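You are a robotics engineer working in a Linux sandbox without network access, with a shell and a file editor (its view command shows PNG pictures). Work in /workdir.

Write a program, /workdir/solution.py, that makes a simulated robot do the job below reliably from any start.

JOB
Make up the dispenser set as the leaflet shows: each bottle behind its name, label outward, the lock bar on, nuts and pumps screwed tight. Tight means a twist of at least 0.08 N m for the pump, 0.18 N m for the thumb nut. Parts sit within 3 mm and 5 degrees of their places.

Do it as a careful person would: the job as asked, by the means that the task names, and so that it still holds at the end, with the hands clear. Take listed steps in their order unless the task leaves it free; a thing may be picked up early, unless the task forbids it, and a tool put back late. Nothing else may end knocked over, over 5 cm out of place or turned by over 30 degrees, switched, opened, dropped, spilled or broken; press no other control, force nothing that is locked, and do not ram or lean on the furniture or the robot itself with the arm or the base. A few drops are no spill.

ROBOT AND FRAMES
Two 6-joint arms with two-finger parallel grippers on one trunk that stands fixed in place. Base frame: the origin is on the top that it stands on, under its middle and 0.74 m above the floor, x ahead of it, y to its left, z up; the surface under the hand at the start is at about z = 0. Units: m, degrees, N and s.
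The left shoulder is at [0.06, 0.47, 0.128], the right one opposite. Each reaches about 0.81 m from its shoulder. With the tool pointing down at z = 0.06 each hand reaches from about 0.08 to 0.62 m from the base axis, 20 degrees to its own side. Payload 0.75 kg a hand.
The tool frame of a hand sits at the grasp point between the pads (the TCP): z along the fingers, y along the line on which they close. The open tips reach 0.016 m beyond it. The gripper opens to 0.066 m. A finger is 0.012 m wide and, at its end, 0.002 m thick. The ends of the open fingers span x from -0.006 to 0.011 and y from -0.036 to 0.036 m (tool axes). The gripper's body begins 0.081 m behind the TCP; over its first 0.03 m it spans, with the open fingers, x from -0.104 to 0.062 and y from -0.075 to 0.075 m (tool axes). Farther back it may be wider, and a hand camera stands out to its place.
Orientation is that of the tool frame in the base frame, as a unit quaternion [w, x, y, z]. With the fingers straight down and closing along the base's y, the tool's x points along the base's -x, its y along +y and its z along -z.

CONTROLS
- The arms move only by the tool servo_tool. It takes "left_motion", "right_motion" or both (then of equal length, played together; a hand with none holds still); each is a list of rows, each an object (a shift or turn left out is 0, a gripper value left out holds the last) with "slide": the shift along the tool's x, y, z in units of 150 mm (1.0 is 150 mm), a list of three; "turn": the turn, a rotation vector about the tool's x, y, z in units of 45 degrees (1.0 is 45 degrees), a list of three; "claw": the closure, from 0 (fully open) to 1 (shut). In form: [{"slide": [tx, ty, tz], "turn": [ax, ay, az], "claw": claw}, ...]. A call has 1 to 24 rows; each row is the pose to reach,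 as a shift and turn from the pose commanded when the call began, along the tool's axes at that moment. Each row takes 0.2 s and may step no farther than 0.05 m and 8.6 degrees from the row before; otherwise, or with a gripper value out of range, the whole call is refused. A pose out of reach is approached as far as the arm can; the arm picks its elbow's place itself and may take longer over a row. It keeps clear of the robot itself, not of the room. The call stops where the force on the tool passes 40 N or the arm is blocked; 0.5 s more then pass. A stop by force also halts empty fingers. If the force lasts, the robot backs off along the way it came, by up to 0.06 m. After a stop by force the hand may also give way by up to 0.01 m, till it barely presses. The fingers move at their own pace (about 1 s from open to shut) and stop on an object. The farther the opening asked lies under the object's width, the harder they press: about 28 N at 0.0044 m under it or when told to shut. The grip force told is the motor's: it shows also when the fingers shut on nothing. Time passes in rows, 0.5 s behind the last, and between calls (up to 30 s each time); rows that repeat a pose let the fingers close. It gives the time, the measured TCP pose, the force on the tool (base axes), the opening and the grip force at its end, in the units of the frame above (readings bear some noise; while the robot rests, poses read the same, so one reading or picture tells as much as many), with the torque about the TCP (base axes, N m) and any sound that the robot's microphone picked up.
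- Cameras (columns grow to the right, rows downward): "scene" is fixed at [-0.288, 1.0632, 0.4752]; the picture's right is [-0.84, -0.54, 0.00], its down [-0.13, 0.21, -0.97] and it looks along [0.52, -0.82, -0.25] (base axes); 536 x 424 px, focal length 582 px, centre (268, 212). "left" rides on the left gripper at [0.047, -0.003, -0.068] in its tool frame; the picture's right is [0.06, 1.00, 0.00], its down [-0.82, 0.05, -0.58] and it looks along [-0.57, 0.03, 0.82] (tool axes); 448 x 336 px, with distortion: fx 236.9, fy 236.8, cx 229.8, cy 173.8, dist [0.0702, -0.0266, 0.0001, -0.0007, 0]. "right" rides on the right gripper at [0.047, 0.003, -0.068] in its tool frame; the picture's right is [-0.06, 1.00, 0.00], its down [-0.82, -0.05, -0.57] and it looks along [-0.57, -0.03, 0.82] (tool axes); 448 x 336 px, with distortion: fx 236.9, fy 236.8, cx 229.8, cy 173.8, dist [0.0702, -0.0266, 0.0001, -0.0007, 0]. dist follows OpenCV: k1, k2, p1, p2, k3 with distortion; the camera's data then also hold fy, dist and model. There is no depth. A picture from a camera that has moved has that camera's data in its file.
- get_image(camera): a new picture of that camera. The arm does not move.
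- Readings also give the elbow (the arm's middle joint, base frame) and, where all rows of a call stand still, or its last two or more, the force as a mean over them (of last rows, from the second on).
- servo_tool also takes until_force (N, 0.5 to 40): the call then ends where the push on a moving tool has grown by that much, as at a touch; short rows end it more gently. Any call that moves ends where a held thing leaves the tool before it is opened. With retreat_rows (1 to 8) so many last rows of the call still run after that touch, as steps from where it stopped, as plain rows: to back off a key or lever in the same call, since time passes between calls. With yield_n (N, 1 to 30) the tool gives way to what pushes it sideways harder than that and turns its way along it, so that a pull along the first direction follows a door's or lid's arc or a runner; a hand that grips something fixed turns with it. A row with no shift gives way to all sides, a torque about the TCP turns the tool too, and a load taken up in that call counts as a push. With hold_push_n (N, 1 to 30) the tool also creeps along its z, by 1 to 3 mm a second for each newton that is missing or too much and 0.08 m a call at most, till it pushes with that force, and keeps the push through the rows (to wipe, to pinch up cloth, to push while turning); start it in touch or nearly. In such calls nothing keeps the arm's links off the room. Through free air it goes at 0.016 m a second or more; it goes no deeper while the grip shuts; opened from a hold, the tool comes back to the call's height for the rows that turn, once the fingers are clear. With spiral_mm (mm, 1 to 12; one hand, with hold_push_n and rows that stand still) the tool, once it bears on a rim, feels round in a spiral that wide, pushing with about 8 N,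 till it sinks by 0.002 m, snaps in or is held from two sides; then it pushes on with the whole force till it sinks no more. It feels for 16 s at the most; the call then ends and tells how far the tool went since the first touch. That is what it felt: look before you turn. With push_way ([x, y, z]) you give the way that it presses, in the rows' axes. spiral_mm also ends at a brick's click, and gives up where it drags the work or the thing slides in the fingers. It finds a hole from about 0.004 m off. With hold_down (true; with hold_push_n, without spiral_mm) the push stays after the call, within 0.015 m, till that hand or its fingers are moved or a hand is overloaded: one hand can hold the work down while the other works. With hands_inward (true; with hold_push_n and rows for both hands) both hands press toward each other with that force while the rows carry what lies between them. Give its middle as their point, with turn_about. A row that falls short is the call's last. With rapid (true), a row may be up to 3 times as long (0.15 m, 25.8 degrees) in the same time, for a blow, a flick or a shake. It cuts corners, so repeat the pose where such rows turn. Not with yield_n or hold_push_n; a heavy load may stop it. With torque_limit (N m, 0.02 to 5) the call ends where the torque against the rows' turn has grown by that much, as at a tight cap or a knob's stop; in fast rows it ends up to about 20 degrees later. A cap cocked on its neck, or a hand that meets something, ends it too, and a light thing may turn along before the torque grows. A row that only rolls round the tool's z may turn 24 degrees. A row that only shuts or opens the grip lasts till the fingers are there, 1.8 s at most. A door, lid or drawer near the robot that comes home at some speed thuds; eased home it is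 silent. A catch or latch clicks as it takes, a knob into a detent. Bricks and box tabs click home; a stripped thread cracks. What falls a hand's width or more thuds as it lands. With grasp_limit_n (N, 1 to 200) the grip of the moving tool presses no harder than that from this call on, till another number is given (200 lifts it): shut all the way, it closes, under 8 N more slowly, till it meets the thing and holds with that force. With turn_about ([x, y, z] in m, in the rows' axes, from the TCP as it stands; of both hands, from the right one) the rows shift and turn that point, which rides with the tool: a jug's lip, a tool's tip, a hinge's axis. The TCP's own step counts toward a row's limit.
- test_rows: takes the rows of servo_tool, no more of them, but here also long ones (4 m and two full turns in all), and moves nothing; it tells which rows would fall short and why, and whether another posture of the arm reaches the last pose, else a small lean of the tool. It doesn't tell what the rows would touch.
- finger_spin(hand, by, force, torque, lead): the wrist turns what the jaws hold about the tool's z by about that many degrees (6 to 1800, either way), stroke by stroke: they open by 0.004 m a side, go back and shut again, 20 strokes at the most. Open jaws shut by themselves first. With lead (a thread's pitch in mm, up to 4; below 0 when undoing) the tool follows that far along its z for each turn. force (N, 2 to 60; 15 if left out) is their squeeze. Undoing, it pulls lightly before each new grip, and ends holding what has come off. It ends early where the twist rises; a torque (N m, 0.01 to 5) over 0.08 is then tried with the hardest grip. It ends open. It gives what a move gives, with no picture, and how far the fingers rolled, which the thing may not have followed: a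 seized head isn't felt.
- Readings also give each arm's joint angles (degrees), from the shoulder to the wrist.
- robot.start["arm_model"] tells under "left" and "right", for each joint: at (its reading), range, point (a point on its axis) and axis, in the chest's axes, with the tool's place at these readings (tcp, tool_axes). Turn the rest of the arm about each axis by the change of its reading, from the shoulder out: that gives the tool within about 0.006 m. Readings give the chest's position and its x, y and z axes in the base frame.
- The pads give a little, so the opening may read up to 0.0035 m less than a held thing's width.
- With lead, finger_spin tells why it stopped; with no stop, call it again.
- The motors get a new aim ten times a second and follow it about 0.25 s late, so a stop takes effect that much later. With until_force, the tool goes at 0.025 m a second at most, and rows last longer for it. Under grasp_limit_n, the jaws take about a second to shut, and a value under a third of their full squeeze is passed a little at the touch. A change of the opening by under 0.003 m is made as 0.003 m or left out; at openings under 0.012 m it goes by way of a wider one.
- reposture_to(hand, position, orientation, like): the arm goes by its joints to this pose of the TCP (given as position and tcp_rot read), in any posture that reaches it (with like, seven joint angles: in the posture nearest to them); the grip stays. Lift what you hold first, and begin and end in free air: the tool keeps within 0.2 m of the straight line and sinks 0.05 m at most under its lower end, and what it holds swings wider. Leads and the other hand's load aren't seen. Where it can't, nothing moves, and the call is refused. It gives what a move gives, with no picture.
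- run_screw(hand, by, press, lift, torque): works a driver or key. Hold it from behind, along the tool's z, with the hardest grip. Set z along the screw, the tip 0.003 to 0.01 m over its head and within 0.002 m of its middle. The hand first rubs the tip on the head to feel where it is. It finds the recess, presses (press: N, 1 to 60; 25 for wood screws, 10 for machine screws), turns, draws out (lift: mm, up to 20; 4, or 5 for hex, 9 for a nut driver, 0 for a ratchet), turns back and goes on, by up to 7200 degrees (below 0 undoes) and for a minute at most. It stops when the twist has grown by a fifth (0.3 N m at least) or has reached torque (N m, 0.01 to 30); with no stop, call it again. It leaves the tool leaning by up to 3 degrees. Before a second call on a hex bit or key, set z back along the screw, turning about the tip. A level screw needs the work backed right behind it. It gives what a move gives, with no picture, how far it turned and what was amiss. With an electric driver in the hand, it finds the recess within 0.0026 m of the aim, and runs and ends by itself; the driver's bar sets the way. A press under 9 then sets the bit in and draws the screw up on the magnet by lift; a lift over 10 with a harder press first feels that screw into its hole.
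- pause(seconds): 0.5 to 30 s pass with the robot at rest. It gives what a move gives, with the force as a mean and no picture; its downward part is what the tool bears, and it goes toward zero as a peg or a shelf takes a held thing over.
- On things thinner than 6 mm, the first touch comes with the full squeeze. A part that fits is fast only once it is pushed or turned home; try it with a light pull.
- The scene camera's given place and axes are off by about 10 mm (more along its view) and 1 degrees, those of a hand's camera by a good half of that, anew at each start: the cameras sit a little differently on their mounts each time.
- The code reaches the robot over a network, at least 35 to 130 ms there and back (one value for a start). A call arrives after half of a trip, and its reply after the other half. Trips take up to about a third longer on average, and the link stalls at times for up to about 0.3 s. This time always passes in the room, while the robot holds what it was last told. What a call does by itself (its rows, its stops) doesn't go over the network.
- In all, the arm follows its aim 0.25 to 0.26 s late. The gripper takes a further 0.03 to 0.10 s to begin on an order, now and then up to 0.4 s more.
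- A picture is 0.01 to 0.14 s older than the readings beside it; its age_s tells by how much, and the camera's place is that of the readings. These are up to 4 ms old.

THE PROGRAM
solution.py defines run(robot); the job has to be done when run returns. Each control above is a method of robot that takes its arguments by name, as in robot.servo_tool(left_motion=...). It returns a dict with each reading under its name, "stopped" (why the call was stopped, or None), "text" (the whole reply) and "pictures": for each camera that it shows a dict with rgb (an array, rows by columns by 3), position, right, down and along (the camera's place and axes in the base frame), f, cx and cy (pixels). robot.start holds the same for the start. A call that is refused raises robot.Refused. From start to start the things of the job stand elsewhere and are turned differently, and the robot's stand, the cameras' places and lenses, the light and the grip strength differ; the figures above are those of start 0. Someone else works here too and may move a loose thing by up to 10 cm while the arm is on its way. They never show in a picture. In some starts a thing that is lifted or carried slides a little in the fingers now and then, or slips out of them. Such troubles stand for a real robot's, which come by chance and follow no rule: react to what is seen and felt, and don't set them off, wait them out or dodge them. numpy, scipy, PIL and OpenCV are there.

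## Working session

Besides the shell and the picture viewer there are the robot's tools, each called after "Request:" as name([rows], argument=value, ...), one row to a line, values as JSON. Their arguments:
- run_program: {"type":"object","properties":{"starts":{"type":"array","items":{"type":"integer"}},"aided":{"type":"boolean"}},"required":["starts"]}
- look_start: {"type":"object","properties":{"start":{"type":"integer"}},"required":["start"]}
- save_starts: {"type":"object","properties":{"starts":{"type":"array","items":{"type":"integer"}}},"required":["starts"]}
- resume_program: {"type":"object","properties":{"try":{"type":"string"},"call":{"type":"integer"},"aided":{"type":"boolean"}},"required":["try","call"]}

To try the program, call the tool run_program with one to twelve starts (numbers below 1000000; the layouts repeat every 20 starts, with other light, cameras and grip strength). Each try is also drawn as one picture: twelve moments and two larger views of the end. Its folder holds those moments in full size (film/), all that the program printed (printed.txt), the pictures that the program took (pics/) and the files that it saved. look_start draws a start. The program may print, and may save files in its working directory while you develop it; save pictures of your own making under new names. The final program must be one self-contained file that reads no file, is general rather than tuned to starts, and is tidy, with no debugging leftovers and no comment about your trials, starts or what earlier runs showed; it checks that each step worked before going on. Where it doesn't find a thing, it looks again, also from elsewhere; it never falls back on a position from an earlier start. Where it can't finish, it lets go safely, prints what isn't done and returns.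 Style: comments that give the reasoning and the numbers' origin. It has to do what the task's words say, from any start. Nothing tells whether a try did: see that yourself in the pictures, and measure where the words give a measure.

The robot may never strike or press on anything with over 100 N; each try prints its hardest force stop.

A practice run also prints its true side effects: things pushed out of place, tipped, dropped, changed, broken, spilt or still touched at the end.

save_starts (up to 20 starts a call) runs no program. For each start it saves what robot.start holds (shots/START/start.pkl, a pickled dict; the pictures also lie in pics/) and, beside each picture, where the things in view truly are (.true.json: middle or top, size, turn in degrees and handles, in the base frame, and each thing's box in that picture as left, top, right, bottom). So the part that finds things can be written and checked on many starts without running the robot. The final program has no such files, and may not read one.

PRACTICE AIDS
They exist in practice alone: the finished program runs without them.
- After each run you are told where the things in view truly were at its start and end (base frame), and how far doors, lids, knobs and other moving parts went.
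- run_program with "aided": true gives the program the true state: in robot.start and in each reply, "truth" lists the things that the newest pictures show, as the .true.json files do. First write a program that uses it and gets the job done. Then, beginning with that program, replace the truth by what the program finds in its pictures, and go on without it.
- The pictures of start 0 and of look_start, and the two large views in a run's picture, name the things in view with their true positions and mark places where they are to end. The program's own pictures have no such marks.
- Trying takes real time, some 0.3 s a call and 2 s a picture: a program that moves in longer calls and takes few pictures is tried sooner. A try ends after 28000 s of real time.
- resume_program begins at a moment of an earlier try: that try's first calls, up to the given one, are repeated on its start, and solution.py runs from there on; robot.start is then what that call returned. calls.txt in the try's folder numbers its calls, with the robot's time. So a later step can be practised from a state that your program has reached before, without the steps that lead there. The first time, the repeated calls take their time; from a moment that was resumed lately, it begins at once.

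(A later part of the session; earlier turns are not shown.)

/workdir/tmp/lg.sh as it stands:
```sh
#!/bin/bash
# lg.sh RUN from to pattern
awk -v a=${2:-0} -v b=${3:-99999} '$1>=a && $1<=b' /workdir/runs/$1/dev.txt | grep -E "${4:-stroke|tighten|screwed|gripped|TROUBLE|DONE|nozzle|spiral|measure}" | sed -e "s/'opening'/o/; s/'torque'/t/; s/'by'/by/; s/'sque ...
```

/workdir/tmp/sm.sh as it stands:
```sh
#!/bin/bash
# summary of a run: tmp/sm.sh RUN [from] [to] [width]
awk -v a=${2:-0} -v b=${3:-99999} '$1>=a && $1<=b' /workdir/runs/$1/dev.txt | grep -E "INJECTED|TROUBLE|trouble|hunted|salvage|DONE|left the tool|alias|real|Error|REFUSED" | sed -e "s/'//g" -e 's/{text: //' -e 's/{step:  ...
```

```bash
cd /workdir && for s in 200 201 202 203 204 205 206 207 208 209; do echo == $s; tmp/sm.sh 050_start$s 0 9999 200 | grep -v DONE | head -24; done
```

```text
== 200
 24 trouble the left arm was stopped: left hand out of reach, approached as far as the arm can}
326 TROUBLE the stand is no longer where it was seen}
346 hunted thumb nut, at: [317.9 298.7 3.4] yaw 0.4 tilt 2.7}
471 TROUBLE the stand is no longer where it was seen}
488 TROUBLE the stand is no longer where it was seen}
496 TROUBLE the pump has slipped out of the fingers}
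508 hunted pump, at: [377.4 -343.1 33.6] yaw 175.8 tilt 70.5}
508 TROUBLE there is no way to take the pump}
517 hunted pump, at: [446.6 -344.6 35.7] yaw -167.1 tilt 76.0}
517 TROUBLE there is no way to take the pump}
553 TROUBLE the right arm was stopped: stopped in row 6 (right hand): the arm was blocked (upper arm on something outsi}
554 TROUBLE the right hand cannot reach [ 0.204 -0.278  0.212]}
554 TROUBLE the right hand cannot reach [ 0.204 -0.277  0.212]}
554 TROUBLE the right hand cannot reach [ 0.204 -0.277  0.212]}
554 TROUBLE the right hand cannot reach [ 0.204 -0.277  0.212]}
554 TROUBLE the right hand cannot reach [ 0.204 -0.277  0.212]}
554 TROUBLE the right hand cannot reach [ 0.204 -0.277  0.212]}
554 TROUBLE the right hand cannot reach [ 0.204 -0.277  0.212]}
554 TROUBLE the right hand cannot reach [ 0.204 -0.277  0.212]}
554 TROUBLE the right hand cannot reach [ 0.204 -0.277  0.212]}
554 TROUBLE the right hand cannot reach [ 0.204 -0.277  0.212]}
554 TROUBLE the right hand cannot reach [ 0.204 -0.277  0.212]}
554 TROUBLE the right hand cannot reach [ 0.204 -0.277  0.212]}
554 TROUBLE the right hand cannot reach [ 0.204 -0.277  0.212]}
== 201
191 CALL servo_tool {} t 290.0 stopped in row 6 (right hand): the held thing left the tool; the commanded pose is now the measured one
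191 r go [244.3 -9.8 174.5] hd 5 lean 0 off [165.1 -165.7 -4.6] [0.1 1.0 -13.0] F [0.7 0.6 -2.8] lag [0.0 -0.3 -0.1 -0.0 0.0 0.0] mv [-0.1 -4.3 -13.6 0.2 18.2 0.1] stopped in row 6 (right hand): the h
191 TROUBLE the right arm was stopped: stopped in row 6 (right hand): the held thing left the tool; the commanded pose }
204 hunted lock bar, at: [374.0 -169.1 20.9] yaw 166.6 tilt 7.5}
459 TROUBLE the fingers missed the pump}
472 hunted pump, at: [448.1 -274.8 96.1] yaw -98.8 tilt 1.1}
739 real 1078 cpu 157
== 202
711 real 1081 cpu 126
== 203
205 TROUBLE the thumb nut is no longer where it was seen}
702 real 988 cpu 114
== 204
 23 trouble the right arm was stopped: right hand out of reach, approached as far as the arm can}
227 TROUBLE the lock bar does not go right down}
250 hunted lock bar, at: [349.8 -233.1 19.9] yaw -167.9 tilt 8.3}
422 TROUBLE the stand is no longer where it was seen}
443 hunted thumb nut, at: [425.1 313.7 3.3] yaw -0.7 tilt 2.4}
824 real 1170 cpu 146
== 205
 25 trouble the left arm was stopped: left hand out of reach, approached as far as the arm can}
444 TROUBLE the stand is no longer where it was seen}
471 hunted pump, at: [291.4 28.2 123.7] yaw -155.8 tilt 1.5}
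682 TROUBLE the stand is no longer where it was seen}
704 hunted pump, at: [164.0 -5.0 126.9] yaw -155.9 tilt 0.8}
794 real 1193 cpu 176
== 206
 22 CALL servo_tool {} t 38.7 stopped in row 4 (left hand): the held thing left the tool; the commanded pose is now the measured one
 22 l go [65.8 -26.0 66.0] hd 15 lean 0 off [-0.2 0.2 -3.8] [0.4 -0.6 -0.1] F [-0.6 -0.7 1.0] lag [0.0 -0.0 0.1 0.1 -0.0 -0.1] mv [7.4 0.9 -1.2 1.0 -0.2 4.0] stopped in row 4 (left hand): the held thi
 24 trouble the left arm was stopped: stopped in row 4 (left hand): the held thing left the tool; the commanded pose i}
 26 alias {matches: [0.5847, 0.3705, 0.8339]}
552 TROUBLE the fingers missed the pump}
564 hunted pump, at: [364.4 -294.2 98.0] yaw -92.5 tilt 2.0}
786 TROUBLE the pump turns without getting tight}
796 hunted pump, at: [224.4 20.5 122.2] yaw -133.6 tilt 0.5}
827 TROUBLE the right arm was stopped: stopped in row 1 (right hand): the arm was blocked; the commanded pose is now th}
829 TROUBLE the right arm was stopped: stopped in row 6 (right hand): the arm was blocked; the commanded pose is now th}
841 hunted pump, at: [224.4 19.3 124.0] yaw 10.6 tilt 0.2}
863 TROUBLE the pump has slipped out of the fingers}
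875 hunted pump, at: [223.1 19.3 126.5] yaw 11.5 tilt 0.6}
898 TROUBLE the pump has slipped out of the fingers}
913 hunted pump, at: [221.9 19.6 125.8] yaw 11.1 tilt 0.7}
939 TROUBLE the pump has slipped out of the fingers}
950 hunted pump, at: [223.7 21.9 125.4] yaw 10.1 tilt 1.1}
973 TROUBLE the stand is no longer where it was seen}
975 TROUBLE the right arm was stopped: stopped in row 7 (right hand): the arm was blocked; the commanded pose is now th}
977 TROUBLE the right arm was stopped: stopped in row 7 (right hand): the arm was blocked; the commanded pose is now th}
981 real 1355 cpu 221
== 207
744 real 1090 cpu 122
== 208
216 TROUBLE the lock bar does not go right down}
235 hunted lock bar, at: [335.4 -232.2 21.2] yaw -162.7 tilt 8.1}
752 real 1097 cpu 136
== 209
250 TROUBLE the stand is no longer where it was seen}
269 hunted thumb nut, at: [280.8 284.1 4.1] yaw -0.3 tilt 3.0}
756 real 1082 cpu 128
```

```bash
cd /workdir && tmp/lg.sh 050_start200 320 327 . 230; echo; tmp/lg.sh 050_start200 462 497 . 230
```

```text
320 l go [318.3 299.8 30.6] hd -33 lean 0 off [-0.5 1.2 -1.2] [0.2 0.3 -0.6] F [2.0 -1.4 -2.8] lag [0.2 -1.0 -0.7 0.3 0.0 0.0] mv [-0.1 -0.3 -0.0 0.3 0.2 -1.1] 
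321 l go [318.3 299.8 30.6] hd -33 lean 0 off [-0.4 0.8 -1.1] [0.2 0.1 0.4] F [1.9 0.0 -2.4] lag [0.3 -1.1 -0.7 0.4 -0.1 0.1] mv [0.1 -0.0 0.0 -0.1 -0.1 1.1] 
322 gripped {o: 0.0248, sq: 27.0}
323 l go [317.7 299.7 59.8] hd -33 lean 0 off [-1.9 1.3 -2.6] [0.0 0.3 0.1] F [-0.2 0.8 -4.2] lag [0.2 -1.1 -1.3 0.1 0.5 -0.0] mv [-0.1 -3.7 -1.8 0.2 5.7 -0.2] 
324 hold {steady: 0.8103, slid: 0.8191}
324    l OK  thumb nut r0.81 m0.86 n76 c0.00 s4 in hand [1.2 0.0 -25.6 0.0 2.7 33.7]
325 l go [349.2 21.1 181.8] hd -81 lean 3 off [0.0 1.1 -8.0] [1.0 1.0 -0.1] F [-6.4 9.8 -5.1] lag [0.3 -0.9 -0.4 -0.0 -0.5 -0.2] mv [23.3 38.1 -81.7 0.6 42.3 -25.0] 
326 hold {steady: 0.8031, slid: 0.8091}
326    l OK  thumb nut r0.80 m0.84 n77 c0.00 s0 in hand [1.0 -0.1 -25.5 -0.1 2.9 33.7]
326 pushed {steady: 0.4373, pushed: 0.4713}
326    l BAD stand r0.44 m0.50 n564 c0.00 s19 [227.9 5.3 0.2] yaw 6.4 tilt 1.0
326 TROUBLE {text: the stand is no longer where it was seen}
327 CALL reposture_to {hand: left, position: [0.3400617582926311, 0.013453825338487102, 0.1783627316091857], orientation: [0.023500154179429238, 0.654272874616476, 0.7558789201547985, -0.004669728070448499], like: [58.610176643026

462 r go [162.9 -1.9 244.2] hd 98 lean 0 off [-0.0 0.7 -1.3] [-0.1 0.0 0.3] F [0.0 -0.8 -2.6] lag [0.3 -1.1 -1.4 0.1 0.0 0.1] mv [0.1 0.1 -0.8 0.1 -0.1 -0.5] 
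463 hold {steady: 0.7944, slid: 0.8128}
463    r OK  pump r0.79 m0.83 n95 c0.00 s1 in hand [0.4 0.0 -18.6 -0.0 -0.1 -90.3]
463 pushed {steady: 0.5054, pushed: 0.5036}
463    r OK  stand r0.51 m0.51 n736 c0.00 s1 [228.6 6.8 -0.1] yaw 7.5 tilt 0.2
463 measure {off: [[1.0, 0.9, 104.0]], turn: [0.2, 0.4, 0.3]}
464 r go [162.9 -1.8 193.3] hd 98 lean 0 off [0.8 0.9 -4.6] [-0.4 0.2 -0.3] F [2.6 9.9 2.0] lag [0.4 -1.5 -0.6 -0.1 0.2 0.2] mv [0.1 -1.8 13.5 -0.2 -11.2 0.7] 
465 r go [162.9 -1.9 173.3] hd 98 lean 0 off [0.6 0.4 -3.8] [-0.3 0.2 0.0] F [1.6 8.7 1.0] lag [0.4 -1.3 -0.7 -0.2 0.2 0.0] mv [0.0 -0.3 4.2 -0.1 -4.0 -0.3] 
466 hold {steady: 0.795, slid: 0.8054}
466    r OK  pump r0.79 m0.83 n92 c0.00 s1 in hand [0.3 0.0 -18.6 -0.0 0.0 -90.4]
466 pushed {steady: 0.4781, pushed: 0.4741}
466    r OK  stand r0.48 m0.53 n573 c0.00 s15 [229.3 5.4 1.3] yaw 7.5 tilt 1.0
466 measure {off: [[0.3, 0.0, 29.1]], turn: [0.6, 0.2, -0.0]}
467 r go [163.1 -1.3 161.2] hd 98 lean 0 off [-0.4 0.4 -0.2] [0.3 0.2 -0.2] F [0.3 1.2 1.8] lag [0.4 -0.1 -0.7 -0.3 0.3 0.5] mv [0.2 0.4 0.8 -0.2 -0.9 0.3] 
468 r go [163.1 -1.3 153.2] hd 98 lean 0 off [0.3 0.4 -0.1] [-0.1 -0.0 -0.1] F [0.7 1.7 2.2] lag [0.3 -0.3 -0.4 -0.2 0.1 -0.3] mv [0.0 0.3 1.0 -0.2 -1.0 -0.0] 
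469 hold {steady: 0.8196, slid: 0.8253}
469    r OK  pump r0.82 m0.86 n92 c0.00 s0 in hand [0.2 0.1 -18.6 0.0 0.2 -90.5]
469 pushed {steady: 0.516, pushed: 0.5114}
469    r OK  stand r0.52 m0.52 n550 c0.00 s1 [229.0 7.0 0.3] yaw 7.6 tilt 0.2
469 measure {off: [[0.5, 0.9, 13.6]], turn: [0.1, 0.1, -0.3]}
470 SPIRAL first touch: [-0.0019, 0.0001, 0.0001]
471 hold {steady: 0.8298, slid: 0.8391}
471    r OK  pump r0.83 m0.87 n90 c0.00 s1 in hand [0.2 0.2 -18.4 0.2 0.2 -90.6]
471 pushed {steady: 0.4314, pushed: 0.4394}
471    r BAD stand r0.43 m0.44 n551 c0.00 s2 [227.9 7.2 -0.3] yaw 7.4 tilt 0.1
471 TROUBLE {text: the stand is no longer where it was seen}
472 CALL reposture_to {hand: right, position: [0.1673506329290298, -0.005809842826495715, 0.150599094726857], orientation: [-0.0021913784602504024, 0.7642483524536245, -0.6423541100378629, 0.05745303255555569], like: [79.443180024
473 r go [161.3 -2.1 254.6] hd 98 lean 1 off [-0.4 -0.5 -2.5] [-0.7 -0.0 0.1] F [-2.1 -11.4 -5.8] lag [0.1 -0.4 -1.2 -0.0 -0.0 -0.2] mv [0.1 4.0 -27.3 -0.3 24.0 -0.7] 
474 r go [330.0 -320.0 254.6] hd -0 lean 0 off [-0.6 0.5 -1.9] [-0.3 0.4 0.2] F [4.7 4.1 3.5] lag [-0.2 -0.9 -0.1 0.1 -0.1 0.4] mv [-49.9 -38.9 54.0 2.2 -15.9 48.6] 
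475 l go [184.9 127.6 286.8] hd -70 lean 15 off [1.1 -0.4 -4.7] [0.7 0.2 0.5] F [1.4 -5.4 3.9] lag [0.1 -1.1 -0.2 0.2 -0.0 -0.5] mv [41.0 2.1 -9.3 -0.5 -6.9 -28.1] 
476    l OK  stand r0.70 m0.72 n625 c0.00 s7 [229.1 5.7 2.1] yaw 8.2 tilt 0.3
477 l go [330.0 320.0 311.3] hd -0 lean 0 off [-2.7 1.0 0.1] [0.1 0.1 -0.1] F [-4.3 3.0 -4.7] lag [-0.2 -0.1 -1.0 0.1 0.0 0.3] mv [-40.7 -0.1 -7.0 -0.1 21.1 28.9] 
478 r go [162.5 -2.7 253.1] hd 97 lean 0 off [0.1 -1.6 -9.0] [-1.1 0.2 -0.3] F [-2.5 -11.3 -5.5] lag [0.2 0.4 -2.7 -0.1 1.0 -0.6] mv [49.3 37.7 -50.3 -1.3 13.0 -47.5] 
479 hold {steady: 0.7788, slid: 0.7776}
479    r OK  pump r0.78 m0.81 n95 c0.00 s0 in hand [0.0 0.1 -18.3 0.2 0.2 -90.6]
479 pushed {steady: 0.5223, pushed: 0.5238}
479    r OK  stand r0.52 m0.54 n747 c0.00 s7 [227.8 10.0 -0.3] yaw 8.0 tilt 0.8
479 measure {off: [[0.9, -1.8, 106.0]], turn: [-1.8, 0.5, -1.5]}
480 r go [162.4 -2.6 244.1] hd 97 lean 0 off [0.6 1.6 -12.0] [-1.7 0.4 0.1] F [2.2 10.8 3.7] lag [0.2 -2.0 0.2 0.1 -0.4 -0.2] mv [0.1 -0.5 3.3 0.1 -3.0 -0.2] 
481 r go [162.4 -2.6 244.1] hd 97 lean 0 off [0.4 1.2 -6.6] [-0.5 0.1 -0.4] F [2.1 11.0 3.9] lag [0.1 -1.5 -0.7 0.0 0.3 0.1] mv [0.0 -1.1 0.7 -0.0 -0.9 0.5] 
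482 r go [162.4 -2.6 244.1] hd 97 lean 0 off [-0.2 -0.7 -5.5] [-0.8 0.3 0.4] F [0.5 0.6 -3.0] lag [0.1 -1.6 -1.6 -0.1 0.3 -0.0] mv [-0.0 -0.1 -0.0 0.2 0.5 -0.8] 
483 r go [162.4 -2.6 244.1] hd 97 lean 0 off [0.2 -0.1 0.5] [0.0 0.1 -0.0] F [0.4 2.9 -0.8] lag [0.2 -1.5 -1.2 -0.3 0.1 0.5] mv [-0.0 -0.2 -0.8 -0.1 0.2 0.4] 
484 hold {steady: 0.8055, slid: 0.8138}
484    r OK  pump r0.81 m0.84 n96 c0.00 s1 in hand [0.2 0.1 -18.4 0.3 0.1 -90.6]
484 pushed {steady: 0.5147, pushed: 0.5168}
484    r OK  stand r0.51 m0.52 n737 c0.00 s3 [228.0 6.6 -0.0] yaw 7.9 tilt 0.4
484 measure {off: [[1.7, 1.2, 106.2]], turn: [-0.0, 0.3, -1.2]}
485 r go [162.4 -2.8 193.1] hd 97 lean 0 off [1.7 0.5 -2.3] [-0.1 0.1 -0.6] F [2.0 10.4 2.1] lag [0.4 -1.7 -0.4 -0.2 0.2 0.0] mv [0.0 -2.5 14.7 -0.1 -12.2 0.7] 
486 hold {steady: 0.8131, slid: 0.8117}
486    r OK  pump r0.81 m0.85 n92 c0.00 s0 in hand [0.0 0.2 -18.3 0.3 0.2 -90.6]
486 pushed {steady: 0.5449, pushed: 0.5414}
486    r OK  stand r0.54 m0.55 n697 c0.00 s4 [228.2 6.7 0.7] yaw 7.8 tilt 0.3
486 measure {off: [[0.9, 0.5, 51.2]], turn: [-0.2, -0.3, -1.7]}
487 r go [162.6 -2.7 153.0] hd 97 lean 0 off [-0.8 0.4 3.2] [0.2 -0.1 -0.1] F [-0.3 4.7 2.3] lag [-0.1 -1.2 0.0 0.1 -0.3 -0.5] mv [0.1 -0.3 7.0 0.2 -7.0 -0.2] 
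488 hold {steady: 0.7816, slid: 0.7815}
488    r OK  pump r0.78 m0.82 n93 c0.00 s0 in hand [-0.0 0.2 -18.3 0.3 0.2 -90.6]
488 pushed {steady: 0.4243, pushed: 0.4219}
488    r BAD stand r0.42 m0.53 n551 c0.00 s25 [228.7 4.3 0.8] yaw 8.1 tilt 1.2
488 TROUBLE {text: the stand is no longer where it was seen}
489 CALL reposture_to {hand: right, position: [0.16903800492461651, -0.007217539218800195, 0.16359717821335562], orientation: [-0.01503677017613932, 0.7573513351369919, -0.6514526158858379, 0.042453974659440896], like: [78.8887566
490 r go [161.8 -2.2 254.6] hd 97 lean 1 off [-0.1 -0.9 -0.3] [-0.0 -0.2 0.1] F [-2.0 -10.3 -5.5] lag [0.0 -0.1 -1.6 0.1 0.5 -0.2] mv [0.1 2.7 -23.3 -0.2 20.6 -0.3] 
491 r go [330.0 -320.0 254.6] hd -0 lean 0 off [-0.5 1.2 -1.6] [-0.2 0.4 0.2] F [4.3 2.5 3.0] lag [-0.3 -1.1 0.1 0.0 -0.2 0.4] mv [-49.1 -36.4 49.9 0.8 -12.5 48.4] 
492 l go [184.6 126.5 286.8] hd -70 lean 15 off [0.6 -0.3 -7.8] [1.4 0.5 0.3] F [2.1 -5.9 3.5] lag [0.0 -1.3 -0.1 0.1 -0.4 -0.2] mv [41.2 0.8 6.3 -0.4 -20.8 -28.5] 
493    l OK  stand r0.72 m0.72 n618 c0.00 s0 [228.2 6.5 0.1] yaw 8.0 tilt 0.2
494 l go [330.0 320.0 311.5] hd -0 lean 0 off [-4.5 1.5 -6.4] [0.4 1.1 0.0] F [-3.9 2.5 -4.0] lag [-0.1 -0.0 -1.4 -0.1 0.2 0.2] mv [-41.4 -0.5 -5.4 0.6 20.7 28.6] 
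495 r go [392.1 -323.9 145.2] hd 0 lean 1 off [3.5 -0.2 6.1] [0.2 -1.0 -0.4] F [1.9 1.2 14.0] lag [0.2 0.4 0.9 0.1 -0.1 0.1] mv [-5.4 11.9 5.9 -0.7 -18.7 -4.9] 
496 TROUBLE {text: the pump has slipped out of the fingers}
497 CALL reposture_to {hand: right, position: [0.3950734556269361, -0.3368042104124507, 0.15047742482037413], orientation: [0.0026431234702807443, -0.018578070313734832, 0.9986875797375362, -0.04765487676745488], like: [24.5076006
```

```bash
cd /workdir && cat tmp/vm.py; python3 tmp/vm.py runs/050_start200 3 0.6 322-326 468-471 484-488
```

```text
"""vm.py DIR cols scale [calls... | a-b]"""
import sys,glob,cv2,numpy as np,os
d=sys.argv[1]; fs=sorted(glob.glob(d+'/v*.jpg')); n=lambda f:int(os.path.basename(f)[1:-4])
if len(sys.argv)>4:
    sel=[]
    for a in sys.argv[4:]:
        lo,hi=(a.split('-')*2)[:2]; sel+=[f for f in fs if int(lo)<=n(f)<=int(hi)]
    fs=sel
cols=int(sys.argv[2]); s=float(sys.argv[3])
ims=[cv2.resize(cv2.imread(f),(int(448*s),int(336*s)),interpolation=cv2.INTER_AREA) for f in fs]
while len(ims)%cols: ims.append(ims[0]*0)
cv2.imwrite('/workdir/tmp/m.png',np.vstack([np.hstack(ims[i:i+cols]) for i in range(0,len(ims),cols)]))
```

```bash
cd /workdir && python3 tmp/vm.py runs/050_start200 2 1.7 326 471 488 463
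```

```text
(no output)
```

View /workdir/tmp/m.png

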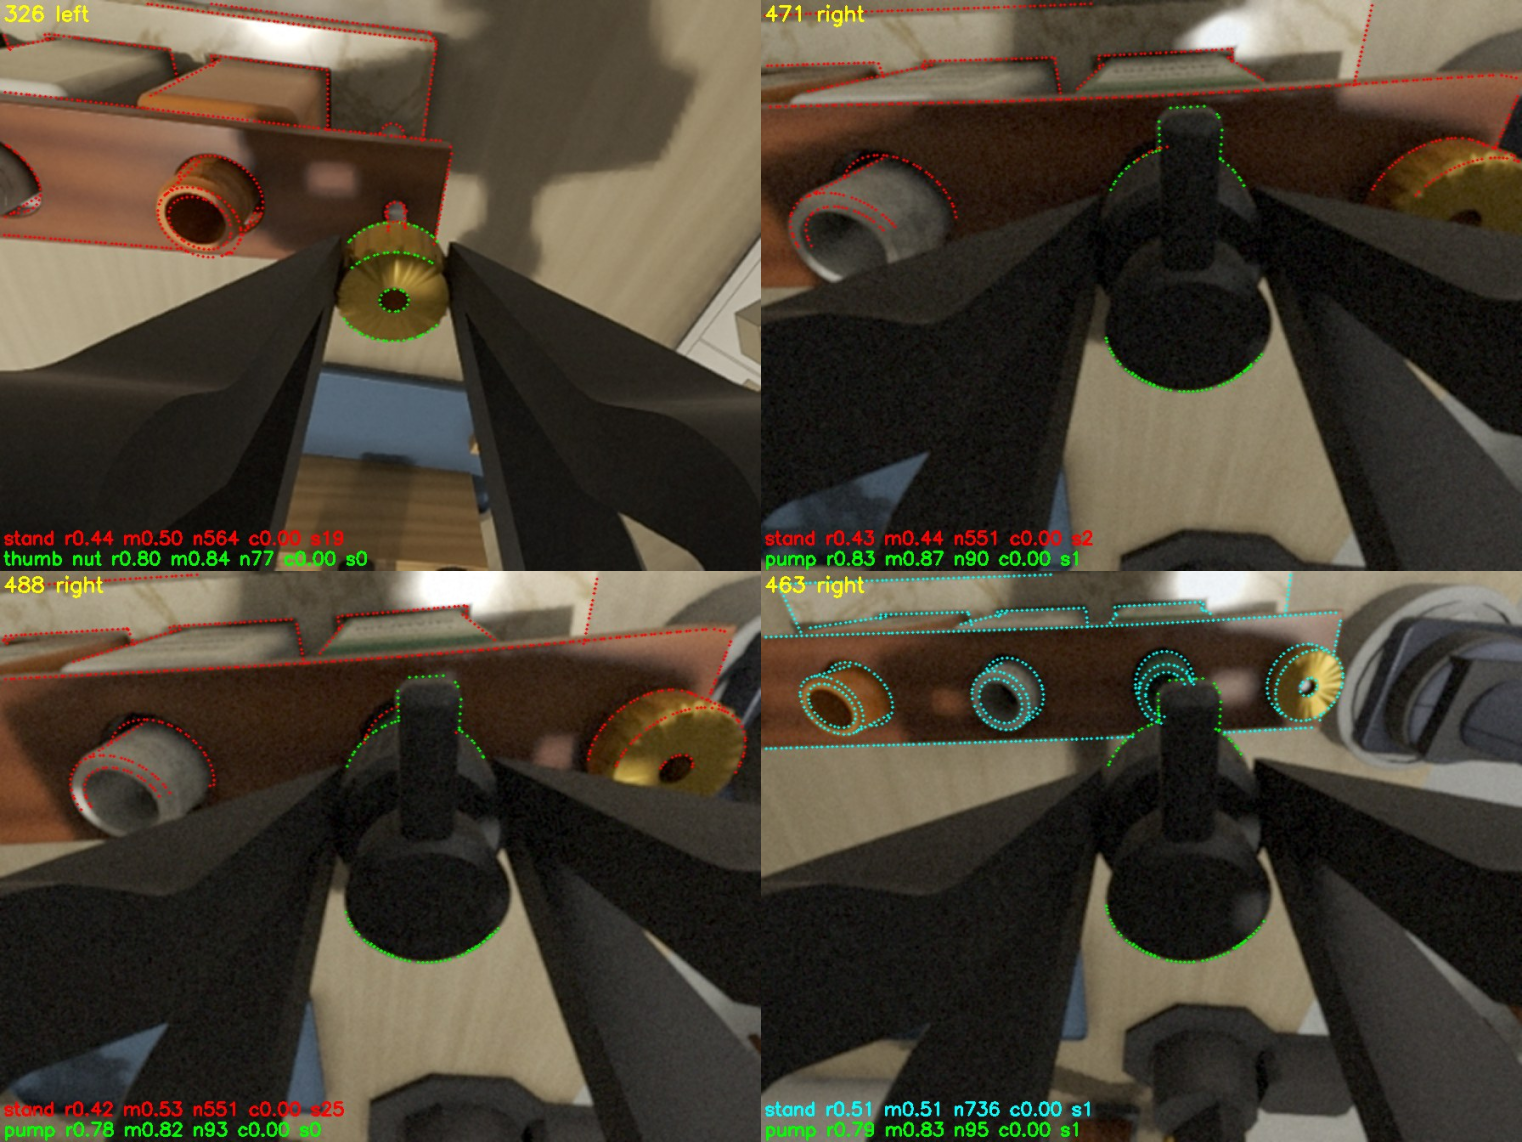

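```bash
cd /workdir && tmp/lg.sh 050_start206 700 845 "stroke|tighten|TROUBLE|measure|SPIRAL|range|gripped|screwed|hunted|nozzle|DONE" 200
```

```text
700 stroke {by: 3.1014, total: 114.1186, t: 0.08, o: 0.0308}
701 stroke {by: 2.9493, total: 117.0679, t: 0.09, o: 0.0308}
702 stroke {by: 2.8893, total: 119.9572, t: 0.12, o: 0.0308}
703 stroke {by: 3.0585, total: 123.0157, t: 0.11, o: 0.0308}
703 tighten {twists: [0.0, 0.06, 0.05, 0.07, 0.08, 0.11, 0.1], friction: 0.01}
704 stroke {by: -301.3635, total: -178.3478, t: -0.03, o: 0.0308}
713 gripped {o: 0.0308, sq: 26.0}
714 stroke {by: 283.625, total: 283.625, t: 0.07, o: 0.0308}
720 gripped {o: 0.0311, sq: 26.1}
721 stroke {by: 2.5446, total: 286.1696, t: 0.11, o: 0.0311}
722 stroke {by: 3.1131, total: 289.2827, t: 0.1, o: 0.0311}
723 stroke {by: 2.8126, total: 292.0954, t: 0.08, o: 0.0311}
724 stroke {by: 3.1164, total: 295.2118, t: 0.06, o: 0.0311}
725 stroke {by: 2.8002, total: 298.012, t: 0.06, o: 0.0311}
726 stroke {by: 3.4898, total: 301.5018, t: 0.07, o: 0.0311}
727 stroke {by: 2.7646, total: 304.2664, t: 0.08, o: 0.0311}
727 tighten {twists: [0.0, 0.1, 0.09, 0.07, 0.05, 0.05, 0.06, 0.07], friction: 0.01}
728 stroke {by: -304.7425, total: -0.4762, t: -0.09, o: 0.0311}
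737 gripped {o: 0.0311, sq: 26.0}
738 stroke {by: 282.09, total: 282.09, t: 0.1, o: 0.0311}
744 gripped {o: 0.0308, sq: 26.5}
745 stroke {by: 2.7755, total: 284.8655, t: 0.09, o: 0.0308}
746 stroke {by: 3.0283, total: 287.8938, t: 0.12, o: 0.0308}
747 stroke {by: 2.8845, total: 290.7783, t: 0.12, o: 0.0308}
748 stroke {by: 3.3246, total: 294.1029, t: 0.12, o: 0.0308}
748 tighten {twists: [0.0, 0.08, 0.11, 0.11, 0.11], friction: 0.01}
749 stroke {by: -295.9308, total: -1.828, t: -0.03, o: 0.0308}
759 gripped {o: 0.0308, sq: 26.4}
760 stroke {by: 106.1413, total: 106.1413, t: 0.08, o: 0.0308}
766 gripped {o: 0.0308, sq: 26.0}
767 stroke {by: 2.9428, total: 109.084, t: 0.11, o: 0.0308}
768 stroke {by: 2.8748, total: 111.9588, t: 0.07, o: 0.0308}
769 stroke {by: 3.0682, total: 115.027, t: 0.09, o: 0.0308}
770 stroke {by: 3.0744, total: 118.1014, t: 0.06, o: 0.0308}
771 stroke {by: 3.2557, total: 121.3571, t: 0.09, o: 0.0308}
772 stroke {by: 2.9583, total: 124.3154, t: 0.07, o: 0.0308}
773 stroke {by: 2.6398, total: 126.9552, t: 0.08, o: 0.0308}
773 tighten {twists: [0.0, 0.1, 0.06, 0.08, 0.05, 0.08, 0.06, 0.07], friction: 0.01}
774 stroke {by: -304.7545, total: -177.7993, t: -0.07, o: 0.0308}
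784 gripped {o: 0.0308, sq: 25.8}
785 stroke {by: 278.523, total: 278.523, t: 0.05, o: 0.0305}
786 TROUBLE {text: the pump turns without getting tight}
796 hunted {name: pump, at: [224.4 20.5 122.2] yaw -133.6 tilt 0.5}
798 nozzle {turn: 0.0, best: 0.9557, other: 0.6509}
798 measure {off: [[-0.2, 0.9, 2.2]], turn: [0.3, 1.1, -144.5]}
811 gripped {o: 0.0311, sq: 26.1}
821 measure {off: [[-0.7, 0.7, 10.0]], turn: [-1.0, 0.6, -0.7]}
827 CALL servo_tool {} t 1366.5 stops so far: 1 | stopped in row 1 (right hand): the arm was blocked; the commanded pose is now the measured one
827 r go [224.3 21.7 156.8] hd 100 lean 1 off [1.4 0.2 -3.9] [-1.2 0.3 -0.5] F [-1.1 -2.6 -3.0] lag [0.2 -6.4 -2.3 -0.3 0.0 -0.1] mv [-0.1 0.1 0.2 -0.0 -0.1 -0.1] stopped in row 1 (right hand): the ar
827 TROUBLE {text: the right arm was stopped: stopped in row 1 (right hand): the arm was blocked; the commanded pose is now th}
829 CALL servo_tool {} t 1369.0 stops so far: 2 | stopped in row 6 (right hand): the arm was blocked; the commanded pose is now the measured one
829 r go [225.2 22.2 282.0] hd 100 lean 10 off [0.8 -1.6 -123.3] [-12.3 4.0 -0.1] F [-1.1 -6.5 -18.4] lag [0.1 -5.0 -1.8 -0.2 0.0 -0.1] mv [-0.1 1.2 -3.1 -0.2 3.3 -0.1] stopped in row 6 (right hand): 
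829 TROUBLE {text: the right arm was stopped: stopped in row 6 (right hand): the arm was blocked; the commanded pose is now th}
841 hunted {name: pump, at: [224.4 19.3 124.0] yaw 10.6 tilt 0.2}
843 nozzle {turn: 0.0, best: 0.9597, other: 0.3007}
843 measure {off: [[-0.5, -0.1, 3.7]], turn: [-0.0, -0.2, 0.2]}
```

```bash
cd /workdir && tmp/lg.sh 050_start206 660 700 . 200 | grep -v "pushed\|hold {"; echo; tmp/lg.sh 050_start206 704 720 . 200 | grep -v "pushed\|hold {"
```

```text
660    r OK  pump r0.75 m0.78 n144 c0.00 s3 [225.7 22.5 127.4] yaw -37.5 tilt 1.0
661 r go [225.8 22.8 149.0] hd 51 lean 0 off [1.6 -0.2 -4.6] [-0.5 0.1 -0.3] F [2.7 8.3 1.1] lag [-0.0 -1.8 -0.3 0.0 0.1 0.2] mv [-0.1 -0.3 1.3 0.2 -1.0 0.2] 
662 r go [225.8 22.8 149.0] hd 51 lean 0 off [1.4 -0.3 -3.6] [-0.2 -0.0 -0.1] F [3.0 10.7 0.9] lag [0.1 -1.7 -0.7 0.1 0.5 -0.3] mv [0.0 -0.4 0.4 -0.0 -0.4 -0.1] 
663 r go [225.8 22.8 149.0] hd 51 lean 0 off [0.7 -1.2 -0.9] [-0.5 0.1 -0.1] F [-0.9 -1.4 -2.7] lag [0.1 -1.9 -1.1 0.2 -0.0 -0.1] mv [0.0 0.0 -0.6 0.0 0.9 0.0] 
664 r go [225.8 22.8 149.0] hd 51 lean 0 off [1.0 0.6 -1.0] [-0.1 -0.1 -0.1] F [3.8 10.4 0.2] lag [0.1 -2.1 -0.1 0.2 -0.0 -0.1] mv [0.0 0.0 -0.0 -0.0 -0.5 0.0] 
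665 gripped {o: 0.0308, sq: 26.6}
666 CALL servo_tool {torque_limit: 0.07} t 1120.9 
666 stroke {by: 104.6998, total: 152.5244, t: 0.1, o: 0.0308}
668    r OK  pump r0.79 m0.81 n140 c0.00 s0 [225.2 22.1 126.9] yaw -141.8 tilt 0.3
669 r go [226.8 20.2 148.1] hd -54 lean 0 off [-2.0 0.7 0.1] [0.2 -0.1 0.2] F [3.3 10.9 1.6] lag [-0.3 -1.7 -0.6 0.2 0.4 -0.4] mv [0.1 -1.0 1.8 0.0 -1.1 -0.2] 
670 r go [226.8 20.2 148.1] hd -54 lean 0 off [-2.3 0.3 1.3] [0.2 0.0 0.2] F [-1.7 -5.2 -2.0] lag [-0.4 -0.8 -1.4 0.0 0.5 -0.1] mv [-0.0 -0.0 -0.2 0.1 0.3 -0.0] 
671 r go [226.8 20.2 148.1] hd -54 lean 0 off [-0.5 0.2 5.4] [0.3 0.1 0.1] F [-3.1 -9.0 -2.5] lag [-0.3 -0.6 -0.7 -0.3 -0.1 0.2] mv [-0.2 0.0 -0.8 0.1 0.7 -0.1] 
672 r go [226.8 20.2 148.1] hd -54 lean 0 off [0.7 0.7 1.8] [0.4 -0.2 0.1] F [0.7 -0.4 1.9] lag [-0.2 -0.5 -0.2 -0.1 0.2 0.5] mv [-0.0 0.0 0.6 -0.3 -0.9 0.0] 
673 gripped {o: 0.0311, sq: 26.2}
674 stroke {by: 2.9614, total: 155.4858, t: 0.08, o: 0.0311}
675 stroke {by: 2.9821, total: 158.4679, t: 0.07, o: 0.0311}
676 stroke {by: 2.8747, total: 161.3426, t: 0.07, o: 0.0311}
677 stroke {by: 3.0994, total: 164.442, t: 0.1, o: 0.0311}
678 stroke {by: 2.8616, total: 167.3036, t: 0.08, o: 0.0311}
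679 stroke {by: 3.3196, total: 170.6232, t: 0.08, o: 0.0311}
679 tighten {twists: [0.0, 0.07, 0.06, 0.06, 0.09, 0.07, 0.07], friction: 0.01}
680 stroke {by: -301.8504, total: -131.2272, t: -0.03, o: 0.0308}
682 r go [226.1 19.5 200.0] hd -130 lean 0 off [-0.4 -1.2 -0.5] [-0.2 0.0 0.2] F [-1.7 -2.1 -0.4] lag [-0.2 -0.2 -1.5 0.0 0.4 0.4] mv [0.0 1.4 -11.9 -0.0 10.7 -0.1] 
684 r go [225.3 22.2 156.5] hd 52 lean 0 off [1.7 -1.7 -7.6] [-1.1 0.3 -0.4] F [4.0 11.0 2.0] lag [0.1 -1.9 -0.3 -0.1 -0.1 0.2] mv [-0.0 -0.2 10.0 -0.4 -8.4 0.4] 
685    r OK  pump r0.76 m0.78 n149 c0.00 s3 [224.5 22.6 128.0] yaw 142.8 tilt 0.6
686 r go [224.6 22.5 150.4] hd 52 lean 0 off [2.9 -1.7 -3.9] [-0.8 0.2 -0.7] F [3.2 8.6 1.3] lag [0.3 -1.8 0.2 0.1 -0.5 0.1] mv [-0.0 -0.2 1.0 -0.0 -1.0 0.7] 
687 r go [224.6 22.5 150.4] hd 52 lean 0 off [1.4 -0.8 -4.7] [-0.4 0.2 -0.1] F [4.0 10.7 1.6] lag [0.3 -1.9 -0.2 -0.0 -0.1 -0.3] mv [0.1 -0.2 0.5 0.2 -0.6 -0.5] 
688 r go [224.6 22.5 150.4] hd 52 lean 0 off [0.6 -0.9 -1.6] [-0.4 0.0 -0.1] F [2.1 4.7 -0.9] lag [0.3 -1.9 -0.9 -0.0 -0.1 0.3] mv [0.1 -0.2 -0.2 -0.2 0.3 0.1] 
689 gripped {o: 0.0308, sq: 26.1}
690 CALL servo_tool {torque_limit: 0.07} t 1155.1 
690 stroke {by: 105.5054, total: 105.5054, t: 0.1, o: 0.0308}
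692    r OK  pump r0.81 m0.83 n157 c0.00 s1 [224.9 22.9 128.8] yaw 36.7 tilt 0.3
693 r go [226.3 20.7 149.3] hd -54 lean 0 off [-4.0 1.1 -1.3] [0.2 0.1 0.5] F [2.6 8.2 0.7] lag [-0.3 -1.6 -0.7 -0.0 0.3 -0.2] mv [0.1 -0.7 1.4 0.4 -0.7 -0.5] 
694 r go [226.3 20.7 149.3] hd -54 lean 0 off [-1.9 0.3 -1.2] [0.2 0.1 0.1] F [-1.6 -3.4 -2.2] lag [-0.3 -0.7 -1.9 -0.3 0.8 0.4] mv [-0.2 -0.1 0.1 -0.0 -0.0 0.2] 
695 r go [226.3 20.7 149.3] hd -54 lean 0 off [-0.4 0.3 4.6] [0.2 -0.3 0.2] F [-2.3 -8.1 -2.7] lag [-0.4 -0.5 -1.1 -0.0 0.2 -0.1] mv [-0.0 0.0 -1.1 -0.4 0.9 -0.1] 
696 r go [226.3 20.7 149.3] hd -54 lean 0 off [-0.9 0.6 0.1] [0.3 -0.2 0.1] F [1.1 3.2 1.1] lag [-0.5 -0.4 -1.0 0.2 0.7 0.1] mv [0.0 -0.0 0.9 0.1 -0.9 0.1] 
697 gripped {o: 0.0308, sq: 26.1}
698 stroke {by: 2.7997, total: 108.3051, t: 0.07, o: 0.0308}
699 stroke {by: 2.7121, total: 111.0172, t: 0.06, o: 0.0308}
700 stroke {by: 3.1014, total: 114.1186, t: 0.08, o: 0.0308}

704 stroke {by: -301.3635, total: -178.3478, t: -0.03, o: 0.0308}
706 r go [225.5 20.5 200.5] hd -130 lean 1 off [-0.9 -0.6 2.5] [-0.1 0.0 -0.1] F [-4.2 -10.4 -3.6] lag [-0.4 -0.4 -1.0 0.1 0.1 0.1] mv [0.1 1.9 -13.3 0.0 11.5 0.2] 
708 r go [224.8 22.8 157.0] hd -129 lean 0 off [3.1 -0.2 -5.2] [-1.0 0.3 -0.4] F [3.8 10.8 1.4] lag [0.1 -2.2 0.4 0.0 -0.4 -0.4] mv [-0.1 -0.6 11.1 -0.4 -9.9 -0.4] 
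709    r OK  pump r0.77 m0.80 n151 c0.00 s4 [224.6 21.9 128.1] yaw -42.2 tilt 0.5
710 r go [224.6 22.1 150.5] hd -130 lean 0 off [2.8 -0.6 -5.0] [-0.7 0.4 -0.5] F [3.7 10.1 0.7] lag [0.2 -1.9 -0.1 -0.1 -0.0 0.2] mv [-0.1 -0.4 2.1 0.1 -1.9 0.4] 
711 r go [224.6 22.1 150.5] hd -130 lean 0 off [2.9 -1.3 -3.6] [-0.1 -0.0 -0.1] F [3.6 9.3 0.9] lag [0.4 -1.6 -0.9 -0.1 0.7 -0.2] mv [0.0 -0.8 1.1 -0.2 -1.0 -0.3] 
712 r go [224.6 22.1 150.5] hd -130 lean 0 off [0.6 -0.6 -0.2] [-0.2 -0.0 -0.3] F [-0.1 -2.3 -3.0] lag [0.3 -1.4 -1.4 0.1 0.5 0.2] mv [0.3 0.0 -0.7 -0.0 0.7 0.4] 
713 gripped {o: 0.0308, sq: 26.0}
714 CALL servo_tool {torque_limit: 0.07} t 1190.8 
714 stroke {by: 283.625, total: 283.625, t: 0.07, o: 0.0308}
716    r OK  pump r0.80 m0.82 n156 c0.00 s1 [225.5 22.5 127.4] yaw 34.5 tilt 0.0
717 r go [226.8 20.4 147.7] hd -54 lean 0 off [-5.0 -0.1 0.5] [-0.5 0.3 0.7] F [2.2 5.8 0.6] lag [-0.4 -1.7 -0.3 -0.0 -0.4 -0.2] mv [0.0 -0.0 0.1 0.6 0.7 -0.6] 
718 r go [226.8 20.4 147.7] hd -54 lean 0 off [-1.7 1.0 -0.9] [0.4 0.0 0.2] F [3.6 11.0 1.7] lag [-0.3 -1.4 -1.0 -0.3 0.5 0.5] mv [-0.3 -0.3 0.8 -0.0 -1.4 0.1] 
719 r go [226.8 20.4 147.7] hd -54 lean 0 off [-0.5 -0.1 1.7] [-0.1 -0.3 -0.2] F [-1.6 -6.4 -2.1] lag [-0.4 -0.7 -1.3 0.0 0.2 0.0] mv [0.0 0.1 -0.7 -0.4 0.9 0.5] 
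720 gripped {o: 0.0311, sq: 26.1}
```

```bash
cd /workdir && grep -h "tighten" runs/050_start20*/dev.txt | cut -c1-150 | awk '{print}' | head -80
```

```text
309 tighten {'twists': [0.0, 0.27, 0.32, 0.27, 0.24], 'friction': 0.1}
437 tighten {'twists': [0.0, 0.22, 0.25, 0.29, 0.2], 'friction': 0.11}
340 tighten {'twists': [0.0, 0.19, 0.26, 0.28, 0.28], 'friction': 0.11}
441 tighten {'twists': [0.0, 0.22, 0.28, 0.3, 0.31], 'friction': 0.1}
563 tighten {'twists': [0.0, 0.11, 0.15, 0.18], 'friction': 0.09}
646 tighten {'twists': [0.0, 0.34], 'friction': 0.08}
736 tighten {'twists': [0.0, 0.13, 0.17], 'friction': 0.07}
306 tighten {'twists': [0.0, 0.26, 0.25, 0.29, 0.35], 'friction': 0.11}
400 tighten {'twists': [0.0, 0.23, 0.31, 0.31, 0.3], 'friction': 0.12}
501 tighten {'twists': [0.0, 0.08, 0.16, 0.16, 0.13], 'friction': 0.08}
593 tighten {'twists': [0.0, 0.09, 0.13, 0.17], 'friction': 0.08}
708 tighten {'twists': [0.0, 0.09, 0.1, 0.13, 0.12], 'friction': 0.09}
304 tighten {'twists': [0.0, 0.065, 0.065, 0.085, 0.165, 0.135, 0.195, 0.215, 0.315], 'friction': 0.095}
405 tighten {'twists': [0.0, 0.21, 0.22, 0.28, 0.32], 'friction': 0.08}
505 tighten {'twists': [0.0, 0.12, 0.13, 0.13, 0.14], 'friction': 0.07}
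606 tighten {'twists': [0.0, 0.09, 0.11, 0.1, 0.14], 'friction': 0.1}
699 tighten {'twists': [0.0, 0.11, 0.11, 0.14, 0.16], 'friction': 0.09}
392 tighten {'twists': [0.0, 0.22, 0.25, 0.25, 0.36], 'friction': 0.11}
526 tighten {'twists': [0.0, 0.065, 0.055, 0.145, 0.155, 0.195, 0.245], 'friction': 0.105}
626 tighten {'twists': [0.0, 0.14, 0.15, 0.16], 'friction': 0.07}
722 tighten {'twists': [0.0, 0.31], 'friction': 0.07}
821 tighten {'twists': [0.0, 0.225], 'friction': 0.085}
314 tighten {'twists': [0.0, 0.19, 0.25, 0.3, 0.31], 'friction': 0.1}
410 tighten {'twists': [0.0, 0.22, 0.24, 0.33, 0.38], 'friction': 0.11}
560 tighten {'twists': [0.0, 0.065, 0.135, 0.155, 0.125], 'friction': 0.075}
652 tighten {'twists': [0.0, 0.13, 0.11, 0.15, 0.13], 'friction': 0.09}
791 tighten {'twists': [0.0, 0.32], 'friction': 0.09}
343 tighten {'twists': [0.0, 0.17, 0.24, 0.28, 0.19], 'friction': 0.11}
445 tighten {'twists': [0.0, 0.26, 0.17, 0.14, 0.16, 0.12, 0.1, 0.01, 0.06, 0.14, 0.15], 'friction': 0.1}
538 tighten {'twists': [0.0, 0.16], 'friction': 0.09}
631 tighten {'twists': [0.0, 0.1, 0.04, 0.07, 0.07, 0.1], 'friction': 0.01}
654 tighten {'twists': [0.0, 0.08, 0.11, 0.07, 0.09], 'friction': 0.01}
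679 tighten {'twists': [0.0, 0.07, 0.06, 0.06, 0.09, 0.07, 0.07], 'friction': 0.01}
703 tighten {'twists': [0.0, 0.06, 0.05, 0.07, 0.08, 0.11, 0.1], 'friction': 0.01}
727 tighten {'twists': [0.0, 0.1, 0.09, 0.07, 0.05, 0.05, 0.06, 0.07], 'friction': 0.01}
748 tighten {'twists': [0.0, 0.08, 0.11, 0.11, 0.11], 'friction': 0.01}
773 tighten {'twists': [0.0, 0.1, 0.06, 0.08, 0.05, 0.08, 0.06, 0.07], 'friction': 0.01}
350 tighten {'twists': [0.0, 0.2, 0.2, 0.16, 0.13, 0.1, 0.08, 0.05, 0.05, 0.03, 0.03, 0.12], 'friction': 0.11}
451 tighten {'twists': [0.0, 0.2, 0.22, 0.21, 0.17], 'friction': 0.08}
550 tighten {'twists': [0.0, 0.09, 0.03, 0.14, 0.11, 0.1], 'friction': 0.09}
647 tighten {'twists': [0.0, 0.14, 0.14, 0.12, 0.2], 'friction': 0.09}
741 tighten {'twists': [0.0, 0.06, 0.06, 0.06, 0.1, 0.16], 'friction': 0.07}
368 tighten {'twists': [0.0, 0.16, 0.18, 0.21, 0.25], 'friction': 0.08}
462 tighten {'twists': [0.0, 0.17, 0.26, 0.28, 0.3], 'friction': 0.1}
570 tighten {'twists': [0.0, 0.25], 'friction': 0.09}
656 tighten {'twists': [0.0, 0.09, 0.09, 0.11, 0.21], 'friction': 0.12}
749 tighten {'twists': [0.0, 0.29], 'friction': 0.11}
359 tighten {'twists': [0.0, 0.19, 0.26, 0.28, 0.34], 'friction': 0.12}
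463 tighten {'twists': [0.0, 0.02, 0.05, 0.1, 0.09, 0.1, 0.14, 0.11, 0.11, 0.04, 0.17, 0.2], 'friction': 0.11}
569 tighten {'twists': [0.0, 0.26], 'friction': 0.09}
661 tighten {'twists': [0.0, 0.16], 'friction': 0.07}
753 tighten {'twists': [0.0, 0.08, 0.13, 0.14, 0.14], 'friction': 0.08}
```

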